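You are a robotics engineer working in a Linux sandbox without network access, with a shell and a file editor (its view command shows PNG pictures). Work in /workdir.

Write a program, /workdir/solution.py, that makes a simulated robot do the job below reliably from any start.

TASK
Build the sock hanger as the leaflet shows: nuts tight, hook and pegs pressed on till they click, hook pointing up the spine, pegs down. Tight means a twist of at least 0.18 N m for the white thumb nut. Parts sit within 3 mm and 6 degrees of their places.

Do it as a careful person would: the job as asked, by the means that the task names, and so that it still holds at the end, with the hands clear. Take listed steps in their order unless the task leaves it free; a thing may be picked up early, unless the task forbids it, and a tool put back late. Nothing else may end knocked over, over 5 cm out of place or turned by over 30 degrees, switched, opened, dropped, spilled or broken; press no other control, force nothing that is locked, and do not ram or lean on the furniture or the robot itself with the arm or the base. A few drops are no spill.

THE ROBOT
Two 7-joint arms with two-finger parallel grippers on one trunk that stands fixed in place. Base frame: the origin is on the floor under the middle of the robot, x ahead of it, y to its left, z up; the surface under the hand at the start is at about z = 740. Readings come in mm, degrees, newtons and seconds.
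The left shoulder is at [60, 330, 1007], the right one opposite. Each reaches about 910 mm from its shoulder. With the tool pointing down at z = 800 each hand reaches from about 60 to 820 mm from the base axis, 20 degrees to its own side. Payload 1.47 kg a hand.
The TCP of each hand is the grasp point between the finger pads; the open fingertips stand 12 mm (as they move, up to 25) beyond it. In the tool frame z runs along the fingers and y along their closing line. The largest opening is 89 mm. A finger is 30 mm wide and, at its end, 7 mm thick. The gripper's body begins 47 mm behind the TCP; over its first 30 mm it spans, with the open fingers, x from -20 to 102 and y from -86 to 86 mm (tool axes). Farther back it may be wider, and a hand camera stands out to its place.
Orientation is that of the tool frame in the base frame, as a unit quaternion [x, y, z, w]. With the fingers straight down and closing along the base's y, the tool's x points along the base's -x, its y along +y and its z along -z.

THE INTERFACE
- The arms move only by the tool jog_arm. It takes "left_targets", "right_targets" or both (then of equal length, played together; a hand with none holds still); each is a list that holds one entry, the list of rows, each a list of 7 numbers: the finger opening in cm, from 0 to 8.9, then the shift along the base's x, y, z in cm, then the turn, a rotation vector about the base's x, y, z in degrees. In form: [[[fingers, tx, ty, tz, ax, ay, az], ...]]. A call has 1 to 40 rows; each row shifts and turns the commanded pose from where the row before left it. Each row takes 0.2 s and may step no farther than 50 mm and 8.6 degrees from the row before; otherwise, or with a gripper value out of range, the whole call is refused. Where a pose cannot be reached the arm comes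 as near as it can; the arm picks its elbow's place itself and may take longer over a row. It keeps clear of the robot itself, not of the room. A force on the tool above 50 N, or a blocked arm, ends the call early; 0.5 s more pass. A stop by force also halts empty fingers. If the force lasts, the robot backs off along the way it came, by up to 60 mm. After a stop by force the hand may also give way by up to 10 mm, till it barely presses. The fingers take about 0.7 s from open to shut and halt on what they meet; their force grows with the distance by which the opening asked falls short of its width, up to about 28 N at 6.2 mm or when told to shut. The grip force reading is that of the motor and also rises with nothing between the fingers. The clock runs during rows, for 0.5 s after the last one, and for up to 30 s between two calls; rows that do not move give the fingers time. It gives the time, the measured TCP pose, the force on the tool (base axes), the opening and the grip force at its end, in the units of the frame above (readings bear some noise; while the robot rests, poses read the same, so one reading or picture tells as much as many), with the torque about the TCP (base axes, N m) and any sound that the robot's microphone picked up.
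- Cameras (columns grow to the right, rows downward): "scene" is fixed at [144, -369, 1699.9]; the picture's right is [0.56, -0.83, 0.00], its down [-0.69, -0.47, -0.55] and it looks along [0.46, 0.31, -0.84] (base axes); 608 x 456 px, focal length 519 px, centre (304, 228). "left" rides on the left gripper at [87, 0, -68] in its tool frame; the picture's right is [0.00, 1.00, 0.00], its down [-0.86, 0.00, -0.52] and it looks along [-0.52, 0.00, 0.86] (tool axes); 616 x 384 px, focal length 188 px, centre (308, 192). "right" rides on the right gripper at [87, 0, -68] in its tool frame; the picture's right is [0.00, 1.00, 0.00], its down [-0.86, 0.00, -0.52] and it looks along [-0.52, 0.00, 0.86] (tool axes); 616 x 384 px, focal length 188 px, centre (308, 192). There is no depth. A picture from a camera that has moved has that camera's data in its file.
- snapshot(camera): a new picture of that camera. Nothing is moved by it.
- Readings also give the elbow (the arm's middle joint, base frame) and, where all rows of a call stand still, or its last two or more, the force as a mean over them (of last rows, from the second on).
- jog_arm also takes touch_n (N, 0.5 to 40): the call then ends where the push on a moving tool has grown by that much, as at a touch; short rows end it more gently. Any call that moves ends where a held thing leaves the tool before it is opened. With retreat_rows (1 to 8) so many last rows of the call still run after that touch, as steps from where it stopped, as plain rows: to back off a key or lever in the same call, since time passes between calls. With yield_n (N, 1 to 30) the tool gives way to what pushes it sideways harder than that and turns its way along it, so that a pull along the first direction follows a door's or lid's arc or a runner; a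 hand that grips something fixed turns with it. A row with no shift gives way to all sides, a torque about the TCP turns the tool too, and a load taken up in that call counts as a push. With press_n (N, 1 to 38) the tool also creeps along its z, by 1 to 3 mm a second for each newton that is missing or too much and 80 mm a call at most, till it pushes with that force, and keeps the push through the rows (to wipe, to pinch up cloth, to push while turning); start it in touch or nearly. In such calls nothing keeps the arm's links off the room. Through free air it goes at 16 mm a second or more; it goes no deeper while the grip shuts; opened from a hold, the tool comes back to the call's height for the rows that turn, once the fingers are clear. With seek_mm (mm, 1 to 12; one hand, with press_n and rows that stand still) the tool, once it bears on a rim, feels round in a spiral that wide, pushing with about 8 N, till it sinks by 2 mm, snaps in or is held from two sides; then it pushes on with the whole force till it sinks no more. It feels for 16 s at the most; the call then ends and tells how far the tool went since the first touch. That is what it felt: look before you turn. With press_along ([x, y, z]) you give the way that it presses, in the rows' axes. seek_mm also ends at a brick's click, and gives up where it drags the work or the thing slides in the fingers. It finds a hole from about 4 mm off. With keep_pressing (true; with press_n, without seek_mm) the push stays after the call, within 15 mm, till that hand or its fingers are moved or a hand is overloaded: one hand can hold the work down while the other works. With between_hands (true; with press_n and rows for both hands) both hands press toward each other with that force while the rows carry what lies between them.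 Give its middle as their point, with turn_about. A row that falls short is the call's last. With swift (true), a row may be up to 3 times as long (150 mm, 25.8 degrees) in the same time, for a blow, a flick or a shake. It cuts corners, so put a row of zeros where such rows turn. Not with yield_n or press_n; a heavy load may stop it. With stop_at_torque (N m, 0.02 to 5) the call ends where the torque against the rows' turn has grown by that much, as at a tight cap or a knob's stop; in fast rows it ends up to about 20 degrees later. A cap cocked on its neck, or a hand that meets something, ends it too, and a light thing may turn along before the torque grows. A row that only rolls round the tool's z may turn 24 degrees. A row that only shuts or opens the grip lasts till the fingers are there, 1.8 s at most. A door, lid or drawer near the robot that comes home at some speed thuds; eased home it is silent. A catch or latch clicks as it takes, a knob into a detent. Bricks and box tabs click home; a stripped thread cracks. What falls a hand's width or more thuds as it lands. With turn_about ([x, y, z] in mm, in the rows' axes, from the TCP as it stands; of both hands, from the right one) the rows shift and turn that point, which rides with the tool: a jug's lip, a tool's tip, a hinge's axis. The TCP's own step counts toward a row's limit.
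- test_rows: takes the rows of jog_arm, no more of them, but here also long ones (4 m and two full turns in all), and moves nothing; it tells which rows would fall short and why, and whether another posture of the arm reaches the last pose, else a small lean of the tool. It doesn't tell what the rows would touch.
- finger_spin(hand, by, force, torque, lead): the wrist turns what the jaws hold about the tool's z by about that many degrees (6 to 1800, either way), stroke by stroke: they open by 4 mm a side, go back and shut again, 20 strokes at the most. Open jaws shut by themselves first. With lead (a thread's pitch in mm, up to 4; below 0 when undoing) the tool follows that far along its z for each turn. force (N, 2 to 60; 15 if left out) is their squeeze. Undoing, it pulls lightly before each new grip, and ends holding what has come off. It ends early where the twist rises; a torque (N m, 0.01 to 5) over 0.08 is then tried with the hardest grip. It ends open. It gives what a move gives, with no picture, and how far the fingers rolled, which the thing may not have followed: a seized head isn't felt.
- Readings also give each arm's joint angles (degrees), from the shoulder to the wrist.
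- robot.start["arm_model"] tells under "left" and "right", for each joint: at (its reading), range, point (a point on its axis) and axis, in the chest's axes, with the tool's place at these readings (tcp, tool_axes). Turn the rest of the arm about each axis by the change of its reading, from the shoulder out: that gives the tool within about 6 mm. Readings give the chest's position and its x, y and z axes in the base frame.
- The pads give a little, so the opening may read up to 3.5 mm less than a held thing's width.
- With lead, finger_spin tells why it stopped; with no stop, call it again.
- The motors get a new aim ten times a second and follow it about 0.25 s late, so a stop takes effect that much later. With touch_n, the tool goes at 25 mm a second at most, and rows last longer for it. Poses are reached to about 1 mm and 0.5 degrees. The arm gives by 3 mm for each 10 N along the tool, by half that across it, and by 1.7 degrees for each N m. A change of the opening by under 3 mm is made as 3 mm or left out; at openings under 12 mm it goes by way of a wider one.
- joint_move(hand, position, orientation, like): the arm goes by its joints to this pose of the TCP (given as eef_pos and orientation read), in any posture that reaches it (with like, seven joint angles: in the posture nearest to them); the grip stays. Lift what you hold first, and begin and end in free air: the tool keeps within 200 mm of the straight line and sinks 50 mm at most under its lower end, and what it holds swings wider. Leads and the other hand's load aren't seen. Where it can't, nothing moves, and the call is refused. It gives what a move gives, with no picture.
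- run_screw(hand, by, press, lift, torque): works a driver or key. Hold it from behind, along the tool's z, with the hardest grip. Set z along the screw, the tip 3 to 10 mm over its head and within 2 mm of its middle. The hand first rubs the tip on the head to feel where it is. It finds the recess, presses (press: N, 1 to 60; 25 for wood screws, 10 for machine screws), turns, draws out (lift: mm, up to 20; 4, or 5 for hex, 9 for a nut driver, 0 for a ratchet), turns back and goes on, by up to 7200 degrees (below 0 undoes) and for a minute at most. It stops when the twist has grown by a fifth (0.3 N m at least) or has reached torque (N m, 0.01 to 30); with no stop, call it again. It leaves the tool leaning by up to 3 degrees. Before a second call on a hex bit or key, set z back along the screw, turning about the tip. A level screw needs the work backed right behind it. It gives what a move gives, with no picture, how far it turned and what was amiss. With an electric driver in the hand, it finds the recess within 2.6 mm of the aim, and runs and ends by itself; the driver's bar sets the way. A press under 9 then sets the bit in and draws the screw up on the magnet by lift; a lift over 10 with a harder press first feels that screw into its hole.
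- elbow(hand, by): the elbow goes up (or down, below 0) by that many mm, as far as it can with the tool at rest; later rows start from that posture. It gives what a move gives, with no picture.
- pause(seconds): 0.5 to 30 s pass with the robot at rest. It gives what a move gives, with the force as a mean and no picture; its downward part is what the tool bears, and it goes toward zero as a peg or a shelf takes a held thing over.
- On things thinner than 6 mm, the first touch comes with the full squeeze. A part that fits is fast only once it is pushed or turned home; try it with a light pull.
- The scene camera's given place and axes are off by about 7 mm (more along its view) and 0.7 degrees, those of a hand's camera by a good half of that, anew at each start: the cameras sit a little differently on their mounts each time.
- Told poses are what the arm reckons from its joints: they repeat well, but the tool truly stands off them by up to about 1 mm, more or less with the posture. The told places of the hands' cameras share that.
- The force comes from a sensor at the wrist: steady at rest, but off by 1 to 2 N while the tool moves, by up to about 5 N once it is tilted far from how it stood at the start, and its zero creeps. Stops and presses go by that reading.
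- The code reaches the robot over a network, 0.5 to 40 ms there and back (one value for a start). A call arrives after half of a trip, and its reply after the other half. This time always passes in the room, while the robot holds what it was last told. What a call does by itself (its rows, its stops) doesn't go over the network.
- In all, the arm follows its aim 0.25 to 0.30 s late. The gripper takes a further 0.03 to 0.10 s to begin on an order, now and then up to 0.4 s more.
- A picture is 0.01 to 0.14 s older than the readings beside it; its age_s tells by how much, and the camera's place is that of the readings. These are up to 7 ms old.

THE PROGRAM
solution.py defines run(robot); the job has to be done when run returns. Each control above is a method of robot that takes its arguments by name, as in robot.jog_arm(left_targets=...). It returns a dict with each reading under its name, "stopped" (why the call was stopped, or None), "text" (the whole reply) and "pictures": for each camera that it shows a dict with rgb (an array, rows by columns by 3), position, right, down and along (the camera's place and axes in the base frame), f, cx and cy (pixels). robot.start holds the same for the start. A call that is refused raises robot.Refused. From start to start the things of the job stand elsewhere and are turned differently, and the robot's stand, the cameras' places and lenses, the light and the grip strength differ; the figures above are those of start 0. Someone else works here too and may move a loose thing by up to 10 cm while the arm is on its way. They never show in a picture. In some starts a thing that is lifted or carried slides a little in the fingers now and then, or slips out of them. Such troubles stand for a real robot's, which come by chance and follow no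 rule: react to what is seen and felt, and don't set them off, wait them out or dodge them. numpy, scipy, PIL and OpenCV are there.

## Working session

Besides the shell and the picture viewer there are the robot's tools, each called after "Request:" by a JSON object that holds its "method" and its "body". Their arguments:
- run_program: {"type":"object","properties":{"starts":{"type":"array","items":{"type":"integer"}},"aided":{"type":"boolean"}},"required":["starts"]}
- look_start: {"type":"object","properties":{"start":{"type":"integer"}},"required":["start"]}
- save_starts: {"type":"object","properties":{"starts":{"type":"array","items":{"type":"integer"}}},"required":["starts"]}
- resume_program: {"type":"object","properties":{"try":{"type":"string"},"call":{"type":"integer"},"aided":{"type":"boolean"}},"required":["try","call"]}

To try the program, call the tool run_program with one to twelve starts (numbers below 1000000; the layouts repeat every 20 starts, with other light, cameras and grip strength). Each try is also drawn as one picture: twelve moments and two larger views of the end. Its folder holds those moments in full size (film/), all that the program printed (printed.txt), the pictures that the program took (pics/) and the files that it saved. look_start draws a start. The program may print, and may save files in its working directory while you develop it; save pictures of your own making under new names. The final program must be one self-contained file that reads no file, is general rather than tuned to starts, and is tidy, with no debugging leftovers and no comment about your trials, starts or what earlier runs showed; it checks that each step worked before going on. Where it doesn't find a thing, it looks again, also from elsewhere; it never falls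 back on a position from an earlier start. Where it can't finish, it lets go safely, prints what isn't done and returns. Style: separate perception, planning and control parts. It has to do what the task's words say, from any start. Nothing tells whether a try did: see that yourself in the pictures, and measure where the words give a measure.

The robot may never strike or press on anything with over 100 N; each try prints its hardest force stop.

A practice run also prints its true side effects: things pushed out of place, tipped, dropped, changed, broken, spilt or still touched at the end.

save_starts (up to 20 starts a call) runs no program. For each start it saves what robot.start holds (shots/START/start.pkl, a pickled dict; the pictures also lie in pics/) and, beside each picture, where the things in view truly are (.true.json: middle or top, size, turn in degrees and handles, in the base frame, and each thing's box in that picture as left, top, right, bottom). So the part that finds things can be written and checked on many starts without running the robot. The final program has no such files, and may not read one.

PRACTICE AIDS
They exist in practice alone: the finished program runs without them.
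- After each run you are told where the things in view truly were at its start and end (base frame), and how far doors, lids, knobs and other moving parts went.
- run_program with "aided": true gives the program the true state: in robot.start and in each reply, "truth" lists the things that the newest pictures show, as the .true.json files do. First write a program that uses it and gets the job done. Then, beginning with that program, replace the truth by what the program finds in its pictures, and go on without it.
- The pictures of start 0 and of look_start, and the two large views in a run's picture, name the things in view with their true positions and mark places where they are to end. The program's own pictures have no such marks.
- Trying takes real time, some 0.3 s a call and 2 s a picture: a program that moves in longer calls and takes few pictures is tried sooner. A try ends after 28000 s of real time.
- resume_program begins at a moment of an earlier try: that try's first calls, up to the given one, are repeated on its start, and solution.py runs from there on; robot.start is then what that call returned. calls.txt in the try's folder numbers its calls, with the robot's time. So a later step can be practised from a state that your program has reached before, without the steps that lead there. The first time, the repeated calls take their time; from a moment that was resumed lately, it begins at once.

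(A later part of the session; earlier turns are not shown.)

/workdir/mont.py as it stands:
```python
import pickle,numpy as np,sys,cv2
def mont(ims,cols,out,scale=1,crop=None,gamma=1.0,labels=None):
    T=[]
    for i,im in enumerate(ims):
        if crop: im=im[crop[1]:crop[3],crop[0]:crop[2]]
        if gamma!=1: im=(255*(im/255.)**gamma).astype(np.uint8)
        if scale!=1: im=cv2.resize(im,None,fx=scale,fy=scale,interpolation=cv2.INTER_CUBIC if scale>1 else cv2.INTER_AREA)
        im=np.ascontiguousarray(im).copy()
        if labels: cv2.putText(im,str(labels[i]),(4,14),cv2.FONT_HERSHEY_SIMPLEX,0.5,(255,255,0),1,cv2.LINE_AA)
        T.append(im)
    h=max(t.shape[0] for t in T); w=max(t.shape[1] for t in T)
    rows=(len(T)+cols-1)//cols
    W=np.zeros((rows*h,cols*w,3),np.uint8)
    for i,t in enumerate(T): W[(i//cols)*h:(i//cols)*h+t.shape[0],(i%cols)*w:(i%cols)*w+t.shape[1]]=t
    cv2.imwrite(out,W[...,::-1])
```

```bash
cd /workdir && cat src/30_perception.py
```

```text
# ======================================================================================================
# Perception: pictures and the fitting of models to them
# ======================================================================================================

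Matches = namedtuple('Matches', 'points pixels normals offset strength length gradient')

# How far a fit may shift (mm) and turn (rad) a part: one that lies on known ground, one that may be tilted,
# the assembly as a hand's camera sees it, and, in tool axes, a part between the fingers.
LYING = (50, 50, 0.01, 1e-4, 1e-4, 1)
ANYHOW = (50, 50, 6, 0.4, 0.4, 1)
UNCALIBRATED = (50, 50, 5, 0.015, 0.015, 1)
ANCHORED = (50, 50, 0.7, 0.003, 0.003, 1)
IN_HAND = (4, 1, 0.7, 0.005, 0.05, 0.03)
SURE = 0.4                      # the share of a part's edges that has to be found for its pose to be trusted
WIDE_SEARCH, NARROW_SEARCH = (5, 4, 3, 2, 1.5, 1.5), (3, 2, 1.5, 1.5)


def square(size):
    return np.ones((size, size), np.uint8)


def fill(mask, corners, value):
    cv2.fillConvexPoly(mask, cv2.convexHull(np.round(corners * 8).clip(-1e5, 1e5).astype(np.int32)), value, shift=3)


def sample(image, pixels, interpolation=cv2.INTER_LINEAR, border=cv2.BORDER_CONSTANT):
    return cv2.remap(image, pixels.astype(np.float32), None, interpolation, borderMode=border)


def without_colour_cast(rgb):
    r, g, b = cv2.split(cv2.GaussianBlur(rgb, (0, 0), 0.7))
    total = r + g + b + 20
    grey = (np.abs(r + b - 2 * g) < 0.08 * total) & (np.abs(r - b) < 0.07 * total) & (total > 140) & (total < 700)
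    if grey.sum() < 500:
        return rgb
    cast = np.median(rgb[grey] / total[grey, None], axis=0)
    return rgb * (cast.mean() / cast)


class Picture:
    """A hand camera's picture: its colour classes and the signals in which the parts' edges show."""

    def __init__(self, shot, mount):
        self.focal, self.centre = shot['f'], np.array([shot['cx'], shot['cy']]) - 0.5
        u, _, vt = np.linalg.svd(np.c_[shot['right'], shot['down'], shot['along']])
        self.told = pose_of(shot['position'], u @ vt)
        self.pose = self.told @ twisted(mount)

        rgb = without_colour_cast(shot['rgb'].astype(np.float32))
        r, g, b = cv2.split(rgb)
        magenta = 4 * (r + b - 2 * g) / (cv2.GaussianBlur(r + g + b, (0, 0), 3) + 30)
        self.signals = {'pink': magenta, 'teal': -magenta, 'white': np.log(b + 12), 'shade': np.log(rgb.mean(2) + 12)}

        r, g, b = cv2.split(cv2.GaussianBlur(rgb, (0, 0), 0.7))
        total = r + g + b + 20
        magenta, yellow, teal = (r + b - 2 * g) / total, (r - b) / total, (g - r) / total
        bright = b > 1.35 * cv2.morphologyEx(b, cv2.MORPH_OPEN, square(65)) + 15
        classes = {'pink': magenta > 0.085, 'teal': teal > 0.055,
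                   'wood': (yellow > 0.06) & (magenta < 0.04) & (magenta > -0.15),
                   'white': bright & (np.abs(magenta) < 0.05) & (np.abs(yellow) < 0.05) & (teal < 0.04)}
        self.classes = {name: cv2.morphologyEx(mask.astype(np.uint8), cv2.MORPH_OPEN, square(2))
                        for name, mask in classes.items()}
        self.clear = np.zeros(r.shape, np.uint8)
        self.clear[2:int(self.centre[1] + 0.69 * self.focal), 2:-2] = 1      # the gripper's body fills the rest

    @property
    def eye(self):
        return self.pose[:3, 3]

    def project(self, points):
        local = (points - self.eye) @ self.pose[:3, :3]
        return self.centre + self.focal * local[..., :2] / np.maximum(local[..., 2:], 1)

    def rays(self, pixels):
        flat = (pixels - self.centre) / self.focal
        return np.concatenate([flat, np.ones_like(flat[..., :1])], -1) @ self.pose[:3, :3].T

    def ground(self, pixels, z):
        rays = self.rays(pixels)
        return self.eye + rays * (z - self.eye[2]) / np.minimum(rays[..., 2:], -1e-3)

    def blur(self, point):
        """Millimetres per pixel at a point on the bench."""
        ray = point - self.eye
        return ray @ ray / self.focal / max(-ray[2], 1)

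    def is_clear(self, points):
        return sample(self.clear, self.project(points)[None], cv2.INTER_NEAREST)[0] > 0

    def silhouette(self, bodies, margin=0):
        mask = np.zeros_like(self.clear)
        for body in bodies:
            if ((body - self.eye) @ self.pose[:3, 2]).min() > 10:
                fill(mask, self.project(body), 1)
        return cv2.dilate(mask, square(2 * margin + 1))

    def behind(self, bodies):
        """This picture with all that the convex bodies hide left out."""
        rest = copy(self)
        rest.clear = self.clear & (1 - self.silhouette(bodies, margin=2))
        return rest

    def shows(self, part):
        return self.is_clear(part.cloud).mean()

    def cover(self, part):
        """The share of the part's silhouette that has its colour."""
        inside = (self.silhouette(part.bodies) & self.clear) > 0
        return self.classes[part.shape.colour][inside].mean() if inside.any() else 0.0

    def overlap(self, part):
        """Like `cover`, but the part's colour just outside its silhouette counts against it."""
        inside = self.silhouette(part.bodies)
        around = cv2.dilate(inside, square(2 * int(10 / self.blur(part.middle)) + 1))
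        coloured = self.classes[part.shape.colour] & around
        return (inside & coloured & self.clear).sum() / (((inside | coloured) & self.clear).sum() + 1)

    def matches(self, part, reach):
        """For each edge sample of the model, the picture's edge within `reach` pixels across it."""
        shape, rotation = part.shape, part.pose[:3, :3]
        index, side, is_outline, length = shape.edges(apply(inverse(part.pose), self.eye), rotation[2])
        points = apply(part.pose, shape.points[index])
        seen = self.is_clear(points) if len(index) else np.zeros(0, bool)
        if seen.sum() < 5:
            return None
        index, side, is_outline, length, points = (values[seen] for values in (index, side, is_outline, length, points))
        pixels = self.project(points)
        along = self.project(points + 0.1 * shape.tangent[index] @ rotation.T) - pixels
        outward = self.project(points + 0.1 * side @ rotation.T) - pixels
        normals = np.c_[-along[:, 1], along[:, 0]] / np.maximum(np.linalg.norm(along, axis=1), 1e-9)[:, None]
        normals *= np.sign((outward * normals).sum(1))[:, None]

        steps = np.arange(-reach - 1.5, reach + 1.51, 0.5)
        across = pixels[:, None] + steps[:, None] * normals[:, None]
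        colour, shade = (sample(self.signals[name], across, cv2.INTER_CUBIC, cv2.BORDER_REPLICATE)
                         for name in (shape.colour, 'shade'))
        profile = np.where(is_outline[:, None], colour, shade)
        fall = (profile[:, :-4] + profile[:, 1:-3] - profile[:, 3:-1] - profile[:, 4:]) / 2
        before, peak, after, steps = fall[:, :-2], fall[:, 1:-1], fall[:, 2:], steps[3:-3]
        merit = np.where((peak >= before) & (peak > after), peak, 0) * np.exp(-0.5 * (steps / reach) ** 2)
        best = np.arange(len(merit)), merit.argmax(1)
        bend = np.minimum(before[best] - 2 * peak[best] + after[best], -1e-6)
        offset = steps[best[1]] + np.clip(0.25 * (before[best] - after[best]) / bend, -0.25, 0.25)
        strength = np.clip((np.where(merit[best] > 0, peak[best], 0) - 0.04) / 0.2, 0, 1)

        scale = self.focal / ((points - self.eye) @ self.pose[:3, 2])
        gradient = np.c_[normals, -(normals * (pixels - self.centre)).sum(1) / self.focal] * scale[:, None]
        return Matches(points, pixels, normals, offset, strength, np.minimum(length * scale, 2),
                       gradient @ self.pose[:3, :3].T)


def fit(parts, pictures, freedom, reaches=WIDE_SEARCH, axes=np.eye(3)):
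    """Moves the parts as one rigid body until their edges meet those in the pictures."""
    pivot, moved = np.mean([part.middle for part in parts], axis=0), np.zeros(6)
    turned_axes = np.kron(np.eye(2), axes)
    prior = turned_axes @ np.diag(1 / np.square(freedom)) @ turned_axes.T
    for reach in reaches:
        normal, pull = prior.copy(), -prior @ moved
        for part, picture in product(parts, pictures):
            if found := picture.matches(part, reach):
                weight = 0.3 * found.strength * found.length / (1 + (found.offset / (0.35 * reach)) ** 2) ** 2
                jacobian = np.c_[found.gradient, np.cross(found.points - pivot, found.gradient)]
                normal += jacobian.T @ (jacobian * weight[:, None])
                pull += jacobian.T @ (weight * found.offset)
        step = np.linalg.solve(normal, pull)
        motion = nudged(shifted(*pivot), step) @ shifted(*-pivot)
        for part in parts:
            part.pose = motion @ part.pose
        pivot, moved = pivot + step[:3], moved + step


def slide_onto_colour(parts, picture, within=16.0):
    """Shifts the parts over the ground to where their silhouettes cover most of their colours."""
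    middle = np.mean([part.middle for part in parts], axis=0)
    reach = int(np.clip(within * picture.focal / np.linalg.norm(middle - picture.eye), 2, 200))
    scores = np.zeros((2 * reach + 1, 2 * reach + 1), np.float32)
    for part in parts:
        stencil = picture.silhouette(part.bodies)
        left, top, width, height = cv2.boundingRect(stencil)
        if width:
            colour = np.pad(np.where(picture.clear, picture.classes[part.shape.colour], 0.4), reach)
            scores += cv2.matchTemplate(colour[top:top + height + 2 * reach, left:left + width + 2 * reach].astype(np.float32),
                                        stencil[top:top + height, left:left + width].astype(np.float32), cv2.TM_CCORR)
    steps = np.indices(scores.shape)[::-1].reshape(2, -1).T - reach
    step = steps[np.argmax((scores.ravel() + 1) * (1 - 0.15 * np.linalg.norm(steps, axis=1) / reach))]
    shift = picture.ground(picture.project(middle) + step, middle[2]) - middle
    for part in parts:
        part.pose = shifted(*shift) @ part.pose


def agreement(parts, pictures):
    """The share of the models' visible edges that the pictures bear out."""
    found = [matches for part, picture in product(parts, pictures) if (matches := picture.matches(part, 1.5))]
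    borne_out = sum((m.length * np.minimum(2 * m.strength, 1) * np.exp(-(m.offset / 0.8) ** 2)).sum() for m in found)
    return borne_out / (sum(m.length.sum() for m in found) + 20)


def ring_evidence(part, picture):
    """Above zero where a peg's spring ring cuts across the pink of its handles as it should, below where it doesn't."""
    sight = picture.eye - part.middle
    if part.kind != 'peg' or picture.blur(part.middle) > 1.3 or sight @ part.pose[:3, 2] < 0.6 * np.linalg.norm(sight):
        return 0.0
    handles = np.array([[(side * 5.3, -26.7, 11.4), (side * 4.85, -29.3, 11.4), (side * 4.4, -31.9, 11.4)]
                        for side in (-1, 1)])
    before, crossing, after = sample(picture.signals['pink'], picture.project(apply(part.pose, handles))).mean(0)
    dip = 1 - 2 * crossing / max(before + after, 0.1)
    return float(np.clip(2 * (dip - 0.12), -0.2, 0.2))


def merit(part, pictures):
    return agreement([part], pictures) + np.mean([picture.overlap(part) + ring_evidence(part, picture)
                                                for picture in pictures])


def best_fit(guesses, pictures, freedom):
    for guess in guesses:
        slide_onto_colour([guess], pictures[0])
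        fit([guess], pictures, freedom)
    return max(guesses, key=lambda guess: merit(guess, pictures))


@cache
def stencils(kind, cell):
    """The part's outline from above, about its middle, at yaws fine enough for a first guess."""
    shape = SHAPES[kind]
    half = int(shape.radius / cell) + 1
    found = []
    for yaw in np.linspace(0, 360, 1 if kind == 'nut' else 2 * int(shape.radius * 0.45), endpoint=False):
        stencil = np.zeros((2 * half + 1, 2 * half + 1), np.float32)
        for body in shape.bodies:
            fill(stencil, apply(turned('z', yaw), body - shape.middle)[:, :2] / cell + half, 1)
        found.append((yaw, stencil))
    return found


def explain_blob(picture, blob, kinds, bench, cell=2.5):
    """The parts, lying flat, whose outlines make up a blob of their colour."""
    z = bench.board_z + 3
    spots = picture.ground(np.argwhere(blob)[:, ::-1], z)
    margin = max(SHAPES[kind].radius for kind in kinds) + 10
    low, high = spots.min(0) - margin, spots.max(0) + margin
    x, y = np.meshgrid(np.arange(low[0], high[0], cell), np.arange(low[1], high[1], cell))
    cells = np.dstack([x, y, np.full_like(x, z)])
    votes = sample(np.where(blob, 1, -0.7 * picture.clear).astype(np.float32), picture.project(cells))
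    parts = []
    while len(parts) < 4:
        ranked = []
        for kind in kinds:
            for yaw, stencil in stencils(kind, cell):
                _, score, _, (column, row) = cv2.minMaxLoc(cv2.matchTemplate(votes, stencil, cv2.TM_CCORR))
                if score > 0.2 * stencil.sum():
                    ranked.append((score, kind, yaw, row, column, stencil))
        if not ranked:
            break
        _, kind, yaw, row, column, stencil = max(ranked, key=lambda entry: entry[0])
        size = len(stencil)
        votes[row:row + size, column:column + size][cv2.dilate(stencil, square(5)) > 0] = -0.2
        guesses = [bench.laid(kind, turned('z', yaw + flip), picture.eye, cells[row + size // 2, column + size // 2])
                   for flip in (0, 180)]
        parts.append(best_fit(guesses, [picture], LYING))
    return parts


def sightings(pictures, parts):
    """Which points of which part show where in which picture, however far off the camera's told place is."""
    found = []
    for (view, picture), (index, part) in product(enumerate(pictures), enumerate(parts)):
        if picture.blur(part.middle) < 2.6 and picture.shows(part) > 0.45:
            guesses = [part.at(shifted(z=z) @ part.pose) for z in (-6, 0, 6)]
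            fitted = best_fit(guesses, [picture], UNCALIBRATED)
            if agreement([fitted], [picture]) > 0.5:
                edges = picture.matches(fitted, 1.5)
                found.append((view, index, apply(inverse(fitted.pose), edges.points),
                              edges.pixels + edges.normals * edges.offset[:, None], edges.normals,
                              0.5 * np.sqrt(edges.strength * edges.length)))
    return found


def calibrate(pictures, parts):
    """A camera's true seat on its hand, from level parts that it saw from several sides; None if it saw too few."""
    def residuals(values):
        slacks, places = np.split(values[6:].reshape(-1, 3), [len(pictures)])
        errors = [2 * slacks.ravel(), 0.01 * places.ravel(), 0.1 * values[:3], 50 * values[3:6]]
        for view, index, points, pixels, normals, weight in seen:
            picture, (x, y, yaw) = pictures[view], places[index]
            camera = shifted(*slacks[view]) @ picture.told @ twisted(values[:6])
            local = apply(inverse(camera) @ parts[index].pose @ level(x, y, 0, yaw), points)
            miss = picture.centre + picture.focal * local[:, :2] / local[:, 2:] - pixels
            errors.append(weight * (miss * normals).sum(1))
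        return np.concatenate(errors)

    values = np.zeros(6 + 3 * len(pictures) + 3 * len(parts))
    for _ in range(2):
        seen = sightings(pictures, parts)
        sides = {(index, round(bearing(pictures[view].told[:3, 0]) / 60)) for view, index, *_ in seen}
        if len(sides) - len({index for index, _ in sides}) < 2:
            return None
        values = least_squares(residuals, values, loss='soft_l1', f_scale=0.3, x_scale='jac', max_nfev=15).x
        for picture in pictures:
            picture.pose = picture.told @ twisted(values[:6])
    return values[:6]


# ======================================================================================================
# Perception: the bench and the parts on it
# ======================================================================================================

GRID_CELL, GRID_CORNER, GRID_SIZE = 3.0, np.array([120.0, -900.0]), (600, 330)
LEAFLET_HEIGHT, LEAFLET_LEAN = 275.0, 0.2


def grid_points(z):
    rows, columns = np.indices(GRID_SIZE)
    return np.dstack([GRID_CORNER[0] + GRID_CELL * columns, GRID_CORNER[1] + GRID_CELL * rows, np.full(GRID_SIZE, z)])


def regions(mask, least_area):
    """The outlines of a grid mask's regions in mm, the largest first."""
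    outlines = cv2.findContours(mask.astype(np.uint8), cv2.RETR_EXTERNAL, cv2.CHAIN_APPROX_NONE)[0]
    outlines = [(GRID_CORNER + GRID_CELL * outline[:, 0]).astype(np.float32) for outline in outlines]
    return sorted((outline for outline in outlines if cv2.contourArea(outline) > least_area),
                  key=cv2.contourArea, reverse=True)


def side_planes(outline):
    """Upright planes (normal, offset) round an outline's convex hull, facing outward."""
    return np.insert(ConvexHull(outline).equations, 2, 0.0, axis=1)


def rectangle_planes(outline):
    """The four sides of a rectangular outline, regardless of bumps on them."""
    rough = side_planes(cv2.boxPoints(cv2.minAreaRect(outline)))
    nearest = (outline @ rough[:, :2].T + rough[:, 3]).argmax(1)
    normal = max(rough, key=lambda plane: plane[0])[:2]
    for side in np.flatnonzero(rough[:, 0] < -0.7):
        dx, dy, _, _ = cv2.fitLine(outline[nearest == side], cv2.DIST_L1, 0, 0.01, 0.001).ravel()
        normal = np.array([dy, -dx]) * np.sign(dy)
    planes = []
    for side, plane in enumerate(rough):
        way = direction(bearing(normal) + 90 * round((bearing(plane) - bearing(normal)) / 90))
        planes.append(np.r_[way, -np.median(outline[nearest == side] @ way[:2])])
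    return np.array(planes)


def outside(planes, points):
    """How far the points are outside a convex solid; below zero within it."""
    return (points @ planes[:, :3].T + planes[:, 3]).max(-1)


class Bench:
    """The wooden table, the dark board on it, and what stands in the hands' way: leaflet and side walls."""

    def __init__(self, pictures, board_z):
        self.board_z, self.table_z = board_z, board_z - BOARD_THICKNESS
        cells = grid_points(board_z)
        seen, wood = np.zeros(GRID_SIZE), np.zeros(GRID_SIZE)
        for picture in pictures:
            pixels = picture.project(cells)
            seen += sample(picture.clear, pixels, cv2.INTER_NEAREST)
            wood += sample(picture.classes['wood'] & picture.clear, pixels, cv2.INTER_NEAREST)
        is_wood = cv2.morphologyEx((wood > 0.5 * seen).astype(np.uint8), cv2.MORPH_OPEN, square(3))
        top = regions(is_wood, 20000)
        if not top:
            raise Setback('the table is not in view')
        self.table = side_planes(np.vstack(top))
        on_table = outside(self.table, cells) < -GRID_CELL

        covered = ((wood <= 0.5 * seen) & on_table).astype(np.uint8)
        boards = regions(cv2.morphologyEx(covered, cv2.MORPH_OPEN, square(25)), 100000)
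        if not boards:
            raise Setback('the board is not in view')
        self.board = rectangle_planes(boards[0])
        self.ahead = bearing(max(self.board, key=lambda plane: plane[0]))

        covered[outside(self.board, cells) < 20] = 0
        self.standing = [self._wedge(outline)
                         for outline in regions(cv2.morphologyEx(covered, cv2.MORPH_OPEN, square(11)), 10000)]
        for side in (-90, 90):
            normal = direction(self.ahead + side)
            self.standing.append(np.r_[-normal, (np.vstack(top) @ normal[:2]).max()][None])

    def _wedge(self, outline):
        planes = side_planes(np.vstack([outline, outline + 150 * direction(self.ahead)[:2]]))
        lean = np.where(planes[:, 0] < -0.9, LEAFLET_LEAN, 0)
        planes[:, 2], planes[:, 3] = lean, planes[:, 3] - lean * self.table_z
        return np.vstack([planes, (0, 0, 1, -self.table_z - LEAFLET_HEIGHT)])

    def ground_z(self, points, margin=0.0):
        return np.where(outside(self.board, points) < margin, self.board_z, self.table_z)

    def room(self, points):
        """The least distance of the points from leaflet and walls."""
        return min(outside(planes, points).min() for planes in self.standing)

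    def open_view(self, picture):
        """The pixels that show the table or what lies on it."""
        rows, columns = picture.clear.shape
        ends = picture.ground(np.dstack(np.meshgrid(np.arange(1.5, columns, 4), np.arange(1.5, rows, 4))), self.board_z)
        is_open = outside(self.table, ends) < 8
        for planes, share in product(self.standing[:-2], np.linspace(0.2, 1, 17)):
            is_open &= outside(planes, picture.eye + share * (ends - picture.eye)) > 2
        return cv2.resize(is_open.astype(np.uint8), (columns, rows), interpolation=cv2.INTER_NEAREST) & picture.clear

    def laid(self, kind, attitude, eye, spot):
        """The part in that attitude on the ground, with its middle on the ray from `eye` through `spot`."""
        shape = SHAPES[kind]
        z = self.ground_z(spot) - apply(attitude, shape.hull - shape.middle)[:, 2].min()
        middle = eye + (spot - eye) * (z - eye[2]) / (spot[2] - eye[2])
        return Part(kind, shifted(*middle) @ attitude @ shifted(*-shape.middle))

    def bears_level(self, part):
        """Whether the part lies wholly on the table, or with its weight well on the board."""
        return (outside(self.board, apply(part.pose, part.shape.weight_at)) < -10
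                or outside(self.board, part.cloud).min() > 4)


class Scene:
    """What lies where: the loose parts and those that are built in, kept up to date by every picture."""

    def __init__(self, bench):
        self.bench, self.loose, self.built = bench, [], {}

    @property
    def parts(self):
        return self.loose + list(self.built.values())

    @property
    def frame(self):
        return [part for part in self.built.values() if part.kind == 'spine' or part.kind in PIN_X]

    def loose_ones(self, kind):
        return [part for part in self.loose if part.kind == kind]

    def update(self, picture, held=None):
        view = picture.behind(held.bodies if held else [])
        whole = view.clear
        view.clear = whole & self.bench.open_view(picture)
        self._follow_assembly(view)
        self.loose = [part for part in self.loose if self._still_there(part, view)]
        if not held:
            self._find_new_parts(view, whole)

    def _follow_assembly(self, view):
        frame = self.frame
        if not frame or view.blur(frame[0].middle) > 3 or np.mean([view.shows(part) for part in frame]) < 0.5:
            return
        for within in (8, 150):
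            for swing in (0,) if within == 8 else (0, 10, -10, 20, -20, 30, -30, 45, -45):
                motion = frame[0].pose @ turned('z', swing) @ inverse(frame[0].pose)
                trial = [part.at(motion @ part.pose) for part in frame]
                slide_onto_colour(trial, view, within)
                fit(trial, [view], LYING)
                if agreement(trial, [view]) > SURE and view.cover(trial[-1]) > 0.5:
                    if within > 8 or view.blur(frame[0].middle) < 1.8:
                        self._move_assembly(trial[0].pose @ inverse(frame[0].pose))
                    return

    def _move_assembly(self, motion):
        for part in self.built.values():
            part.pose = motion @ part.pose

    def measure(self, part, picture, held=None):
        """A close fit of one built part, which only the picture itself is to be compared with; None if it isn't there."""
        above = [other for other in self.built.values() if other is not part and other.middle[2] > part.pose[2, 3]
                 and other.kind != 'spine' and other.shape.colour != part.shape.colour or other.kind == 'nut']
        view = picture.behind([body for other in above + ([held] if held else []) for body in other.bodies])
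        measured = copy(part)
        fit([measured], [view], ANCHORED, NARROW_SEARCH)
        return measured if agreement([measured], [view]) > SURE else None

    def _still_there(self, part, view):
        blur, shown = view.blur(part.middle), view.shows(part)
        if shown < 0.6 or blur > 3.5:
            return True
        may_flip = not part.examined and blur < 0.8 * part.blur
        trial = best_fit(self._guesses(part, view) if may_flip else [copy(part)], [view], LYING)
        has_moved = gap(trial.middle, part.middle) > 2 + 3 * blur
        if view.cover(trial) < 0.5 and agreement([trial], [view]) < SURE:
            return shown < 0.8 or view.cover(part) > 0.3
        if shown > 0.8 and (blur < part.blur or has_moved):
            part.pose, part.blur, part.examined = trial.pose, blur, part.examined and not has_moved
        return True

    def _guesses(self, part, picture, rolls=(0,), swings=(0, 180)):
        """The part where it is, rolled about its length and swung round by these angles."""
        axis = 'x' if part.kind in PIN_X else 'y'
        yaw = bearing(part.pose[:3, 0]) if axis == 'x' else yaw_of(part.pose)
        return [self.bench.laid(part.kind, turned('z', yaw + swing) @ turned(axis, roll), picture.eye, part.middle)
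                for roll, swing in product(rolls, swings)]

    def _find_new_parts(self, view, whole):
        fringe = cv2.dilate(1 - whole, square(3)) > 0
        for colour in ('pink', 'teal', 'white'):
            kinds = [kind for kind in SHAPES if SHAPES[kind].colour == colour and not self._is_used_up(kind)]
            known = [body for part in self.parts if part.shape.colour == colour for body in part.bodies]
            fresh = view.classes[colour] & view.clear & (1 - view.silhouette(known, margin=3))
            count, labels, stats, middles = cv2.connectedComponentsWithStats(cv2.morphologyEx(fresh, cv2.MORPH_CLOSE, square(3)))
            for label in range(1, count if kinds else 0):
                blur = view.blur(view.ground(middles[label], self.bench.board_z))
                if blur > 3.5 or not 200 < stats[label, cv2.CC_STAT_AREA] * blur ** 2 < 30000:
                    continue
                blob = labels == label
                for part in explain_blob(view, blob, kinds, self.bench):
                    may_be_more = part.kind in ('short', 'nut') and (blob & fringe).any()
                    if view.shows(part) > 0.8 and not may_be_more:
                        self._admit(part, view, blur)

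    def _is_used_up(self, kind):
        return all(seat.name in self.built for seat in LEAFLET if seat.kind == kind)

    def _admit(self, part, view, blur):
        if view.cover(part) < 0.5 or (part.shape.colour == 'white' and agreement([part], [view]) < 0.3):
            return
        alike = [other.cloud for other in self.parts if other.shape.colour == part.shape.colour]
        if not alike or (cKDTree(np.vstack(alike)).query(part.cloud)[0] < 5).mean() < 0.5:
            part.blur = blur
            self.loose.append(part)

    def lies_flat(self, part, picture):
        """Whether the picture shows the part lying level and face up; if so, it is posed by it."""
        best = best_fit(self._guesses(part, picture, rolls=(0, 180)), [picture], LYING)
        is_flat = tilt_of(best.pose) < 1 and agreement([best], [picture]) > SURE and self.bench.bears_level(best)
        if is_flat:
            part.pose, part.blur, part.examined = best.pose, picture.blur(best.middle), True
        return is_flat

    def find_attitude(self, part, pictures):
        """Poses a part that may lean, or lie on its side or back, by pictures from two places."""
        if part.kind in ('nut', 'hook'):
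            guesses = self._guesses(part, pictures[0], (0, 45, 90, 180), range(0, 360, 30))
        else:
            guesses = self._guesses(part, pictures[0], (0, 30, -30, 90, -90, 180))
        best_fit(guesses, pictures, ANYHOW)
        guesses.sort(key=lambda guess: -merit(guess, pictures))
        for guess in guesses[:5]:
            fit([guess], pictures, ANYHOW)
        best = max(guesses[:5], key=lambda guess: merit(guess, pictures))
        flat = best_fit(self._guesses(best, pictures[0]), pictures, LYING)
        if self.bench.bears_level(flat) and merit(flat, pictures) > merit(best, pictures) - (0.2 if tilt_of(best.pose) < 25 else 0):
            best = flat
        self.debug = sorted((round(merit(g, pictures), 2), round(tilt_of(g.pose)), round(bearing(g.pose[:3,2]))) for g in guesses)[::-1][:6]
        part.pose, part.blur, part.examined = best.pose, pictures[0].blur(best.middle), True
        return merit(best, pictures) > 0.9
```

```bash
cd /workdir && cat src/40_planning.py src/50_control.py; cat dev.py t6.py
```

```text
# ======================================================================================================
# Planning
# ======================================================================================================

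HEADROOM = 46.0         # hands and what they carry travel this far above the board
ELBOW_ROOM = 20.0       # parts lie this far apart, so that a finger fits between them
X, Y, Z = np.eye(3)

# A grip: the point between the pads, their closing line, the part's width there, how far the tips reach below.
# Each kind's first grip is the one that it is built in with; the others serve to move it or to turn it over.
Grip = namedtuple('Grip', 'point across width below')
Hold = namedtuple('Hold', 'hand grip stance opening held cost')


def bar_grips(kind):
    between_tabs = np.mean(PIN_X[kind][:2])
    return [Grip((0, 0, 11), Y, 18, 3), Grip((0, 0, 7), Z, 14, 5),
            *(Grip((side * between_tabs, 0, 7), Y, 12, 4) for side in (-1, 1)),
            *(Grip((side * PIN_X[kind][0], -16, 1.2), X, 12, 5) for side in (-1, 1))]


GRIPS = {
    'spine': [Grip((0, -18, 3), X, 22, 2.2), *(Grip((0, y, 5), X, 22, 3.5) for y in STUD_Y.values()),
              Grip((0, STUD_Y['short'], 20), Y, 8, 6)],
    'short': bar_grips('short'),
    'long': bar_grips('long'),
    'nut': [*(Grip((0, 0, 10), direction(angle), 27, 5) for angle in range(0, 180, 15)), Grip((0, 0, 9), Z, 18, 6)],
    'hook': [Grip((0, 0, 11), X, 18, 5), Grip((0, 47.7, 5), X, 55.3, 3.5)],
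    'peg': [Grip((0, -13, 5.5), X, 19, 4), Grip((0, -26, 6), Y, 64.3, 6), Grip((0, -44, 5.5), X, 12, 4),
            Grip((0, -30, 5.5), Z, 11.2, 6)],
}
# The tool's pitch, and where across the pads the part is held: when the tool leans, at their lower corner.
POSTURES = ((0, 0), (0, -9), (0, 9), (15, -8), (-15, 8), (30, -10), (42, -10))


def hand_points(stance, opening, held=None):
    """Points on the gripper and on what it holds, the latter given in the tool frame."""
    points = gripper_skin(round(opening))
    return apply(stance.pose, np.vstack([points, held.cloud[::5], held.hull]) if held else points)


def clearance(stance, opening, points):
    """The least distance of the points from the gripper."""
    if not len(points):
        return np.inf
    local, boxes = apply(inverse(stance.pose), points)[:, None], gripper_boxes(opening)
    return np.linalg.norm(np.maximum(np.maximum(boxes[:, 0] - local, local - boxes[:, 1]), 0), axis=2).min()


def clouds_near(scene, spot, but):
    near = [part.cloud for part in scene.parts if part is not but and gap(part.middle, spot) < part.shape.radius + 130]
    return np.vstack(near + [np.zeros((0, 3))])


def is_feasible(scene, hand, stance, opening, held=None):
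    return (can_take(hand, stance) and can_take(hand, stance.raised(HEADROOM), spare=0)
            and scene.bench.room(hand_points(stance, opening, held)) > 10)


def holds(scene, part, grips, postures):
    """All ways for either hand to take the part with these grips, clear of everything else."""
    found, others = [], clouds_near(scene, part.middle, but=part)
    for grip, swing, (pitch, aside) in product(grips, (90, -90), postures):
        across, point = part.pose[:3, :3] @ grip.across, apply(part.pose, grip.point)
        if abs(across[2]) > 0.6:
            continue
        sin, cos = np.sin(np.radians(pitch)), np.cos(np.radians(pitch))
        opening = min(grip.width + 13 + 6 * abs(across[2]), 88)
        tip = max(fingertip(grip.width), fingertip(opening))
        depth = (grip.below - FINGER_HALF_WIDTH * abs(sin) - aside * sin) / cos
        stance = Stance.placing((aside, 0, tip - depth), point, wrapped(bearing(across) + swing), pitch)
        skin = np.vstack([hand_points(stance, width) for width in (opening, grip.width)])
        stance = stance.raised(max(0, (scene.bench.ground_z(skin, margin=3) + 0.6 - skin[:, 2]).max()))
        hands = [hand for hand in SIDE if is_feasible(scene, hand, stance, opening)]
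        if not hands:
            continue

        local = apply(inverse(stance.pose), part.cloud)
        bite = local[(np.abs(local[:, 0]) < FINGER_HALF_WIDTH) & (np.abs(local[:, 1]) < opening / 2)
                     & (local[:, 2] < fingertip(grip.width) - 1.5), 1]
        room = min(clearance(stance, opening, others), clearance(stance, grip.width, others),
                   clearance(stance, opening, part.cloud) + 2)
        if not len(bite) or np.ptp(bite) < grip.width * np.hypot(*across[:2]) - 2.2 or room < 2.5:
            continue

        levelling = Rotation.align_vectors([direction(bearing(across))], [across])[0].as_matrix()
        held = part.at(inverse(stance.pose) @ pose_of(point, levelling) @ shifted(*-point) @ part.pose)
        cost = (abs(pitch) / 15 + abs(aside) / 18 + 3 * abs(across[2]) + max(0, 6 - room) / 2
                + gap(point, apply(part.pose, part.shape.weight_at)) / 40)
        for hand in hands:
            strain = max(0, abs(wrist_roll(hand, stance)) - 110) / 30 + max(0, 30 - reach_to_spare(hand, stance)) / 20
            found.append(Hold(hand, grip, stance, opening, held, cost + strain + max(0, -SIDE[hand] * point[1]) / 150))
    return found


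def seat_pose(scene, seat, site):
    """Where the seat's part is to end; `site` stands in for the spine until that is in place."""
    if seat.parent is None:
        return site
    if seat.parent in scene.built:
        return scene.built[seat.parent].pose @ seat.place
    return seat_pose(scene, next(other for other in LEAFLET if other.name == seat.parent), site) @ seat.place


def stance_for(held, pose, hand):
    """The upright stance that brings the held part to the pose; a nut may have any yaw."""
    facing = heading(hand, pose[:3, 3]) if held.kind == 'nut' else Stance.near(pose @ inverse(held.pose)).facing
    return Stance.placing(held.pose[:3, 3], pose[:3, 3], facing)


def fitting_holds(scene, part, pose):
    """The holds with which the part can go straight to that pose."""
    if tilt_of(part.pose) > 3:
        return []
    found = holds(scene, part, GRIPS[part.kind][:-1 if part.kind == 'nut' else 1], POSTURES[:1])
    if part.kind in ('peg', 'hook'):        # the eye has to face the camera
        found = [hold for hold in found if hold.held.pose[0, 1] > 0]
    return [hold._replace(cost=hold.cost + max(0, abs(wrist_roll(hold.hand, goal)) - 110) / 30) for hold in found
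            if is_feasible(scene, hold.hand, goal := stance_for(hold.held, pose, hold.hand), hold.opening, hold.held)]


def release_pitch(hold):
    """The pitch at which the held part is as upright as the hand can make it, and the tilt that then remains."""
    up = hold.held.pose[:3, 2]
    if abs(up[1]) > 0.7:
        return hold.stance.pitch, 90.0
    upright = bearing((-up[2], up[0]))
    pitch = float(np.clip(upright, -25, 60))
    return pitch, abs(upright - pitch)


def moving_holds(scene, part):
    """The holds with which the part can be laid elsewhere; those that turn it face up cost least."""
    found, tilt = [], tilt_of(part.pose)
    for hold in holds(scene, part, GRIPS[part.kind], POSTURES):
        pitch, left = release_pitch(hold)
        if left < 40 or left < tilt - 45 or abs(left - tilt) < 15:
            points = hand_points(hold.stance._replace(pitch=pitch), hold.grip.width, hold.held)
            drop = apply(hold.stance._replace(pitch=pitch).pose, hold.held.hull)[:, 2].min() - points[:, 2].min()
            found.append(hold._replace(cost=hold.cost + left / 10 + drop / 3 + hold.grip.width / 100))
    return found


def free_ground(scene, part, site):
    """A map of how much room a part laid there would have; the edge of the board leaves none."""
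    bench, taken = scene.bench, np.zeros(GRID_SIZE, np.uint8)
    seated = [Part(seat.kind, seat_pose(scene, seat, site)) for seat in LEAFLET]
    for other in seated + [other for other in scene.parts if other is not part]:
        fill(taken, (other.hull[:, :2] - GRID_CORNER) / GRID_CELL, 1)
    cells = grid_points(bench.table_z)
    off_board = outside(bench.board, cells)
    standing = np.min([outside(planes, cells) for planes in bench.standing], axis=0)
    on_table = np.minimum(np.minimum(off_board - 5, -outside(bench.table, cells) - 20), standing - 80)
    support = np.where(off_board < 0, ELBOW_ROOM - 6 - off_board, on_table)
    return np.minimum(GRID_CELL * cv2.distanceTransform(1 - taken, cv2.DIST_L2, 5), support)


def resting_place(scene, part, hold, site, goal):
    """The stance in which the hand lays the part down, handy for taking it on to `goal`; None if there is none."""
    bench, room, (pitch, left) = scene.bench, free_ground(scene, part, site), release_pitch(hold)
    spots = grid_points(bench.board_z)[::5, ::5][room[::5, ::5] > 12]
    next_hands = [hand for hand in SIDE if gap(goal, SHOULDER[hand]) < 700] or list(SIDE)
    awkward = np.min([np.abs(np.linalg.norm((spots - SHOULDER[hand])[:, :2], axis=1) - 510)
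                      + np.maximum(0, -SIDE[hand] * spots[:, 1]) / 2 for hand in next_hands], axis=0)
    spot_cost = (np.linalg.norm(spots - goal, axis=1) / 300 + np.linalg.norm(spots - part.middle, axis=1) / 600
                 + np.maximum(0, awkward - 140) / 15 + 2 * (outside(bench.board, spots) > 0))
    ranked = []
    for facing in range(-180, 180, 15):
        lying = hold.held.at(Stance((0, 0, 0), facing, pitch).pose @ hold.held.pose)
        outline = np.unique(((lying.cloud - lying.middle)[:, :2] / 6).round(), axis=0) * 6
        cells = ((spots[:, None, :2] + outline - GRID_CORNER) / GRID_CELL).round().astype(int)
        ease = room[cells[..., 1].clip(0, GRID_SIZE[0] - 1), cells[..., 0].clip(0, GRID_SIZE[1] - 1)].min(1)
        askew = abs(wrapped(bearing(lying.pose[:3, 1 if left < 40 else 2]) - bench.ahead))
        cost = (spot_cost + np.maximum(0, 35 - ease) / 10 + 5 * (ease < ELBOW_ROOM) + max(0, askew - 45) / 25
                + abs(wrapped(facing - hold.stance.facing)) / 360)
        ranked += [(cost[i], facing, spots[i]) for i in np.flatnonzero(ease > 12)]
    for _, facing, spot in sorted(ranked, key=lambda entry: entry[0]):
        stance = Stance.placing(hold.held.middle, spot, facing, pitch)
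        if can_take(hold.hand, stance):
            stance = stance.raised(bench.ground_z(spot) - hand_points(stance, hold.grip.width, hold.held)[:, 2].min())
            if (is_feasible(scene, hold.hand, stance, hold.opening, hold.held)
                    and clearance(stance, hold.opening, clouds_near(scene, spot, but=part)) > 6):
                return stance
    return None


def in_the_way(scene, kind, pose):
    """The loose parts that lie where a part of this kind is to go."""
    place = cKDTree(apply(pose, SHAPES[kind].cloud)[:, :2])
    return [part for part in scene.loose if place.query(part.cloud[:, :2])[0].min() < ELBOW_ROOM - 3]


def site_cost(scene, site):
    """How ill a pose of the spine suits the job: all seats have to be on the board and within reach."""
    unbuilt = Scene(scene.bench)
    seated = [Part(seat.kind, seat_pose(unbuilt, seat, site)) for seat in LEAFLET]
    cost = abs(wrapped(bearing(site[:3, 1]) - scene.bench.ahead)) / 10
    for part in seated:
        overhang = outside(scene.bench.board, part.hull).max()
        spans = {hand: gap(part.pose[:3, 3], SHOULDER[hand]) + max(0, -SIDE[hand] * part.pose[1, 3] - 150) * 4
                 for hand in SIDE}
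        if overhang > 12 or min(spans.values()) > 700:
            return np.inf
        nearby = [other.middle[1] for other in scene.loose_ones(part.kind)] or [0]
        handy = spans['left' if np.median(nearby) > 0 else 'right']
        cost += max(0, overhang + 4) / 20 + min(max(0, handy - 670) / 40, 1)
    return cost


def choose_site(scene):
    """The pose of the spine, hook away from the robot, at which the fewest parts have to be cleared away."""
    bench, order = scene.bench, [seat.kind for seat in LEAFLET]
    unbuilt = Scene(bench)
    plan = [cKDTree(apply(seat_pose(unbuilt, seat, np.eye(4)), SHAPES[seat.kind].cloud)[:, :2]) for seat in LEAFLET]
    ranked = []
    for x, y in product(range(380, 700, 8), range(-120, 121, 12)):
        site = level(x, y, bench.board_z, bench.ahead - 90)
        if (cost := site_cost(scene, site)) < np.inf:
            for part in scene.loose:
                local = apply(inverse(site), part.cloud[::6])[:, :2]
                earlier = plan[:order.index(part.kind)]
                if np.abs(local).min(0).max() < 180 and any(seat.query(local)[0].min() < ELBOW_ROOM for seat in earlier):
                    cost += 2 if part.kind in PIN_X else 1
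            ranked.append((cost + x / 200 + abs(y) / 200, x, y))
    if not ranked:
        raise Setback('the board has no place within reach to build on')
    return level(*min(ranked)[1:], bench.board_z, bench.ahead - 90)


def viewpoint(scene, target, hands, merit_of=lambda eye: 0.0):
    """The hand and stance for a close picture of the target; `merit_of` may favour some places of the camera."""
    ranked = []
    eyes = [target + direction(angle) * out + UP * up for out, up in ((20, 135), (20, 175), (60, 200), (110, 135), (120, 200))
            for angle in range(0, 360, 30)]
    for hand, eye, swing, pitch in product(hands, eyes, (0, 45, -45, 90, -90), (0, 15, 30, 40)):
        blur = np.sum((eye - target) ** 2) / (eye - target)[2] / 188
        ranked.append((blur + pitch / 200 + abs(swing) / 400 + gap(eye, SHOULDER[hand]) / 1000 - merit_of(eye),
                       hand, eye, heading(hand, target) + swing, pitch))
    for _, hand, eye, facing, pitch in sorted(ranked, key=lambda entry: entry[0]):
        stance = Stance.placing(CAMERA[:3, 3], eye, facing, pitch)
        right, down, ahead = apply(inverse(stance.pose @ CAMERA), target)
        if abs(right) < 1.1 * ahead and -0.65 * ahead < down < -0.1 * ahead and can_take(hand, stance):
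            points = hand_points(stance, 0)
            if points[:, 2].min() > scene.bench.board_z + HEADROOM - 6 and scene.bench.room(points) > 15:
                return hand, stance
    raise Setback('no camera gets near enough')


def between(hand, start, goal):
    """Stances along a straight move, rolling the way round that the wrist allows."""
    swing = heading(hand, goal.position) - heading(hand, start.position)
    turn = wrist_roll(hand, goal) - wrist_roll(hand, start) + swing
    count = 2 + int(max(gap(start.position, goal.position) / 30, abs(turn) / 12, abs(goal.pitch - start.pitch) / 12))
    return [Stance(start.position + share * (goal.position - start.position), start.facing + share * turn,
                   start.pitch + share * (goal.pitch - start.pitch)) for share in np.linspace(0, 1, count)]


def route(scene, hand, start, goal, opening, held=None):
    """Stances that lead up from the start, over everything, round leaflet and walls, and down to the goal."""
    floor = scene.bench.board_z + HEADROOM

    def lifted(stance):
        return stance.raised(max(0, floor - hand_points(stance, opening, held)[:, 2].min()))

    first, last = lifted(start), lifted(goal)
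    ways = [[]]
    for back, inward in ((0, 0), (70, 0), (140, 0), (70, 100), (140, 200)):
        near_start, near_goal = (stance.moved((-back, -np.clip(stance.position[1], -inward, inward), 0))
                                 for stance in (first, last))
        for spot in (near_goal.position, near_start.position, (near_start.position + near_goal.position) / 2):
            ways.append([lifted(first._replace(position=spot)), lifted(last._replace(position=spot))])
    best = None
    for way in ways:
        stops = [first, *way, last]
        steps = [step for a, b in zip(stops, stops[1:]) for step in between(hand, a, b)]
        swept = np.vstack([hand_points(step, opening, held) for step in steps])
        room = min(scene.bench.room(swept), 15) + min(0, *(reach_to_spare(hand, step) + 10 for step in steps))
        if best is None or room > best[0] + 2:
            best = room, [stop.raised(max(0, floor - 8 - swept[:, 2].min())) for stop in stops]
        if room > 9:
            break
    if best[0] < -5:
        raise Setback('there is no free way')
    return best[1] + [goal]


# ======================================================================================================
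# Control
# ======================================================================================================

class Hand:
    """One arm. Rows are steps from the commanded pose, which the robot doesn't tell; `aim` follows it."""

    def __init__(self, robot, name):
        self.robot, self.name, self.reading = robot, name, robot.start
        model = robot.start['arm_model'][name]
        self.roll_sign = -np.sign(np.dot(model['axis'][6], np.array(model['tool_axes'])[2]))
        self.aim = self.pose
        self.opening = min(self.width, 89.0)
        self.mount = np.zeros(6)
        self.heard = []

    def read(self, quantity):
        return self.reading[f'{self.name}_{quantity}']

    @property
    def pose(self):
        return pose_of(self.read('eef_pos'), Rotation.from_quat(self.read('orientation')).as_matrix())

    @property
    def stance(self):
        return Stance.near(self.aim)

    @property
    def width(self):
        return self.read('gripper_width')

    @property
    def push(self):
        return self.read('ft_force')[2]

    @property
    def roll(self):
        return self.roll_sign * self.read('joint angles')[6]

    def call(self, control, **arguments):
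        self.reading = getattr(self.robot, control)(**arguments)
        self.heard.append(str(self.reading.get('heard') or ''))
        return self.reading['stopped']

    def row(self, shift=(0, 0, 0), turn=(0, 0, 0), opening=None):
        if opening is not None:
            self.opening = opening
        return [float(value) for value in (self.opening / 10, *np.divide(shift, 10), *turn)]

    def jog(self, rows, **options):
        """Plays the rows and returns why they were stopped, or None."""
        for first in range(0, len(rows), 40):
            batch = rows[first:first + 40]
            if stopped := self.call('jog_arm', **{f'{self.name}_targets': [batch]}, **options):
                self.aim = self.pose
                return stopped
            for row in batch:
                self.aim = nudged(self.aim, np.r_[np.multiply(row[1:4], 10), np.radians(row[4:])])
        return None

    def rows_through(self, stances, step=45.0):
        """Straight rows through the stances, rolling the way round that the last joint allows."""
        rows, pose, roll = [], self.aim, self.roll
        for goal in stances:
            start = Stance.near(pose)
            swing = heading(self.name, goal.position) - heading(self.name, start.position)
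            turn = wrapped(goal.facing - start.facing)
            turn = min((turn - 360, turn, turn + 360), key=lambda angle: abs(roll + angle - swing))
            roll += turn - swing
            shift, lean = goal.position - start.position, goal.pitch - start.pitch
            count = int(np.ceil(max(np.linalg.norm(shift) / step, np.hypot(turn, lean) / 8, 1)))
            for share in np.arange(1, count + 1) / count:
                ahead = Stance(start.position + share * shift, start.facing + share * turn,
                               start.pitch + share * lean).pose
                spin = Rotation.from_matrix(ahead[:3, :3] @ pose[:3, :3].T).as_rotvec(degrees=True)
                rows.append(self.row(ahead[:3, 3] - pose[:3, 3], spin))
                pose = ahead
        return rows

    def miss(self):
        error = inverse(self.aim) @ self.pose
        return np.linalg.norm(error[:3, 3]), np.degrees(Rotation.from_matrix(error[:3, :3]).magnitude())

    def move(self, *stances, opening=None, within=3.0):
        """Goes through free air and tells whether the last stance was reached."""
        if opening is not None:
            self.opening = opening
        if self.jog(self.rows_through(stances) + [self.row()]):
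            return False
        for _ in range(2):
            off, askew = self.miss()
            if off <= within and askew <= 1.5:
                return True
            self.aim = self.pose
            if self.jog(self.rows_through(stances[-1:]) + [self.row()]):
                return False
        off, askew = self.miss()
        return off <= 4 and askew <= 2
"""development helpers: loads the sources and replays logged pictures"""
import glob,pickle,time
for f in sorted(glob.glob('/workdir/src/*.py')): exec(compile(open(f).read(),f,'exec'))
from mont import mont
np.set_printoptions(suppress=True,precision=2,linewidth=200)
NAME={'white hanger spine':'spine','long teal bar':'long','short teal bar':'short','pink hanger peg':'peg','white hanger hook':'hook','white thumb nut':'nut'}
CENTRE=dict(spine=(0,0,13.5),long=(0,-6,7),short=(0,-6,7),peg=(0,-25.7,6),hook=(0,33,8),nut=(0,0,9))
def boxes_of(tool,opening):
    return [apply(tool,np.array(list(product(*b.T)))) for b in gripper_boxes(opening)]
def pic(l,mount=np.zeros(6)):
    return Picture(l,mount).behind(boxes_of(l['tool'],l['opening'])[:8])
def overlay(parts,p,rgb,size=300,pad=12):
    ms=[m for q in parts if (m:=p.matches(q,1.5))]
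    if not ms: return np.zeros((10,10,3),np.uint8)
    uv=np.vstack([m.pixels for m in ms])
    x0,y0=np.maximum(uv.min(0)-pad,0).astype(int); x1,y1=(uv.max(0)+pad).astype(int)
    im=(255*(rgb[y0:y1,x0:x1]/255.)**.65).astype(np.uint8); s=size/max(im.shape[:2])
    im=cv2.resize(im,None,fx=s,fy=s,interpolation=cv2.INTER_CUBIC)
    for m in ms:
        for q,o,w in zip(m.pixels,m.offset,m.strength):
            cv2.circle(im,tuple((((q-(x0,y0)+.5)*s-.5)*8).round().astype(int)),7,(0,255,0) if w>.2 and abs(o)<.8 else (255,0,0),-1,cv2.LINE_AA,3)
    return im
def draw_bench(b,parts=(),s=.4):
    im=np.full((int(1000*s),int(1800*s),3),255,np.uint8)
    X,Y=np.meshgrid(1120-np.arange(im.shape[0])/s,900-np.arange(im.shape[1])/s,indexing='ij'); P=np.dstack([X,Y,0*X+b.table_z])
    im[outside(b.table,P)<0]=(220,190,130); im[outside(b.board,P)<0]=(60,60,70)
    for pl in b.standing: im[outside(pl,P)<0]//=np.array([1,2,2],np.uint8)
    for q in parts:
        for body in q.bodies: fill(im,np.c_[(900-body[:,1])*s,(1120-body[:,0])*s],dict(pink=(255,60,160),teal=(0,200,180),white=(255,255,255))[q.shape.colour])
    return im
def truths(L):
    T={}
    for l in L:
        for t in l['truth'] or []:
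            if t['name'] in NAME: T[t['name'],tuple(np.round(np.array(t['centre'])/6))]=t
    return list(T.values())
def err(q,T):
    c=apply(q.pose,CENTRE[q.kind]); t=min((t for t in T if NAME[t['name']]==q.kind),key=lambda t:gap(t['centre'],c))
    return np.r_[c-t['centre'],0 if q.kind=='nut' else wrapped(yaw_of(q.pose)-t['yaw']),tilt_of(q.pose),t['tilt']]
from dev import *
import sys
out=[]
for s in (1,6,11,13):
    L=pickle.load(open(f'runs/014_start{s}/log.pkl','rb')); T=truths(L); M=pickle.load(open(f'v/mount{s}.pkl','rb'))
    for l in L: l['p']=pic(l,M[l['hand']])
    P=[l['p'] for l in L if l['tag']=='survey']
    b=Bench(P,750.); sc=Scene(b)
    for p in P: sc.update(p)
    for q in sc.loose:
        if err(q,T)[5]>2:
            V=sorted([l for l in L if l['p'].shows(q)>.85],key=lambda l:l['p'].blur(q.middle))
            A=V[0]; B=next(l for l in V if np.linalg.norm(l['p'].eye-A['p'].eye)>50)
            print('  odd',q.kind,sc.find_attitude(q,[A['p'],B['p']]),err(q,T).round(1),[tuple(map(float,d)) for d in sc.debug[:3]])
    t=time.time(); site=choose_site(sc); print(s,'site',site[:2,3],round(site_cost(sc,site),1),round(time.time()-t,1)); t=time.time()
    out.append(draw_bench(b,sc.loose,s=.34)); log=[]
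    for seat in LEAFLET:
        for it in range(8):
            pose=seat_pose(sc,seat,site); block=in_the_way(sc,seat.kind,pose) if seat.kind!='nut' else []
            mine=[q for q in block if q.kind==seat.kind] or sorted(sc.loose_ones(seat.kind),key=lambda q:gap(q.middle,pose[:3,3]))
            others=[q for q in block if q is not mine[0]]; q=(others or mine)[0]
            H=[] if others else fitting_holds(sc,q,pose)
            if H:
                h=min(H,key=lambda h:h.cost); r=route(sc,h.hand,h.stance,stance_for(h.held,pose,h.hand),h.grip.width,h.held)
                log.append(f'{seat.kind[:2]}:{h.hand[0]}'+('*' if len(r)>3 else '')); q.pose=pose; sc.loose.remove(q); sc.built[seat.name]=q; break
            H=sorted(moving_holds(sc,q),key=lambda h:h.cost)
            if not H: print('   NO HOLD',q.kind,q.middle); sc.loose.remove(q); break
            h=H[0]; st=resting_place(sc,q,h,site,pose[:3,3] if not others else q.middle)
            r=route(sc,h.hand,h.stance,st,h.grip.width,h.held)
            new=q.at(st.pose@h.held.pose)
            print('   relay',q.kind,'blk' if others else '',q.middle.round(),round(tilt_of(q.pose)),h.hand,'grip',[g is h.grip for g in GRIPS[q.kind]].index(True),'f',round(h.stance.facing),'p',h.stance.pitch,round(h.cost,1),'->',new.middle.round(),st.facing,round(st.pitch),round(tilt_of(new.pose)),len(r))
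            yaw=bearing(new.pose[:3,0]) if q.kind in PIN_X else yaw_of(new.pose)
            q.pose=b.laid(q.kind,turned('z',yaw),new.middle+UP*1000,new.middle).pose if tilt_of(new.pose)<45 else new.pose
        if seat.name=='hook': out.append(draw_bench(b,sc.parts,s=.34))
    print('  ',' '.join(log),round(time.time()-t,1))
mont(out,2,'v/a.png',scale=.9)
```

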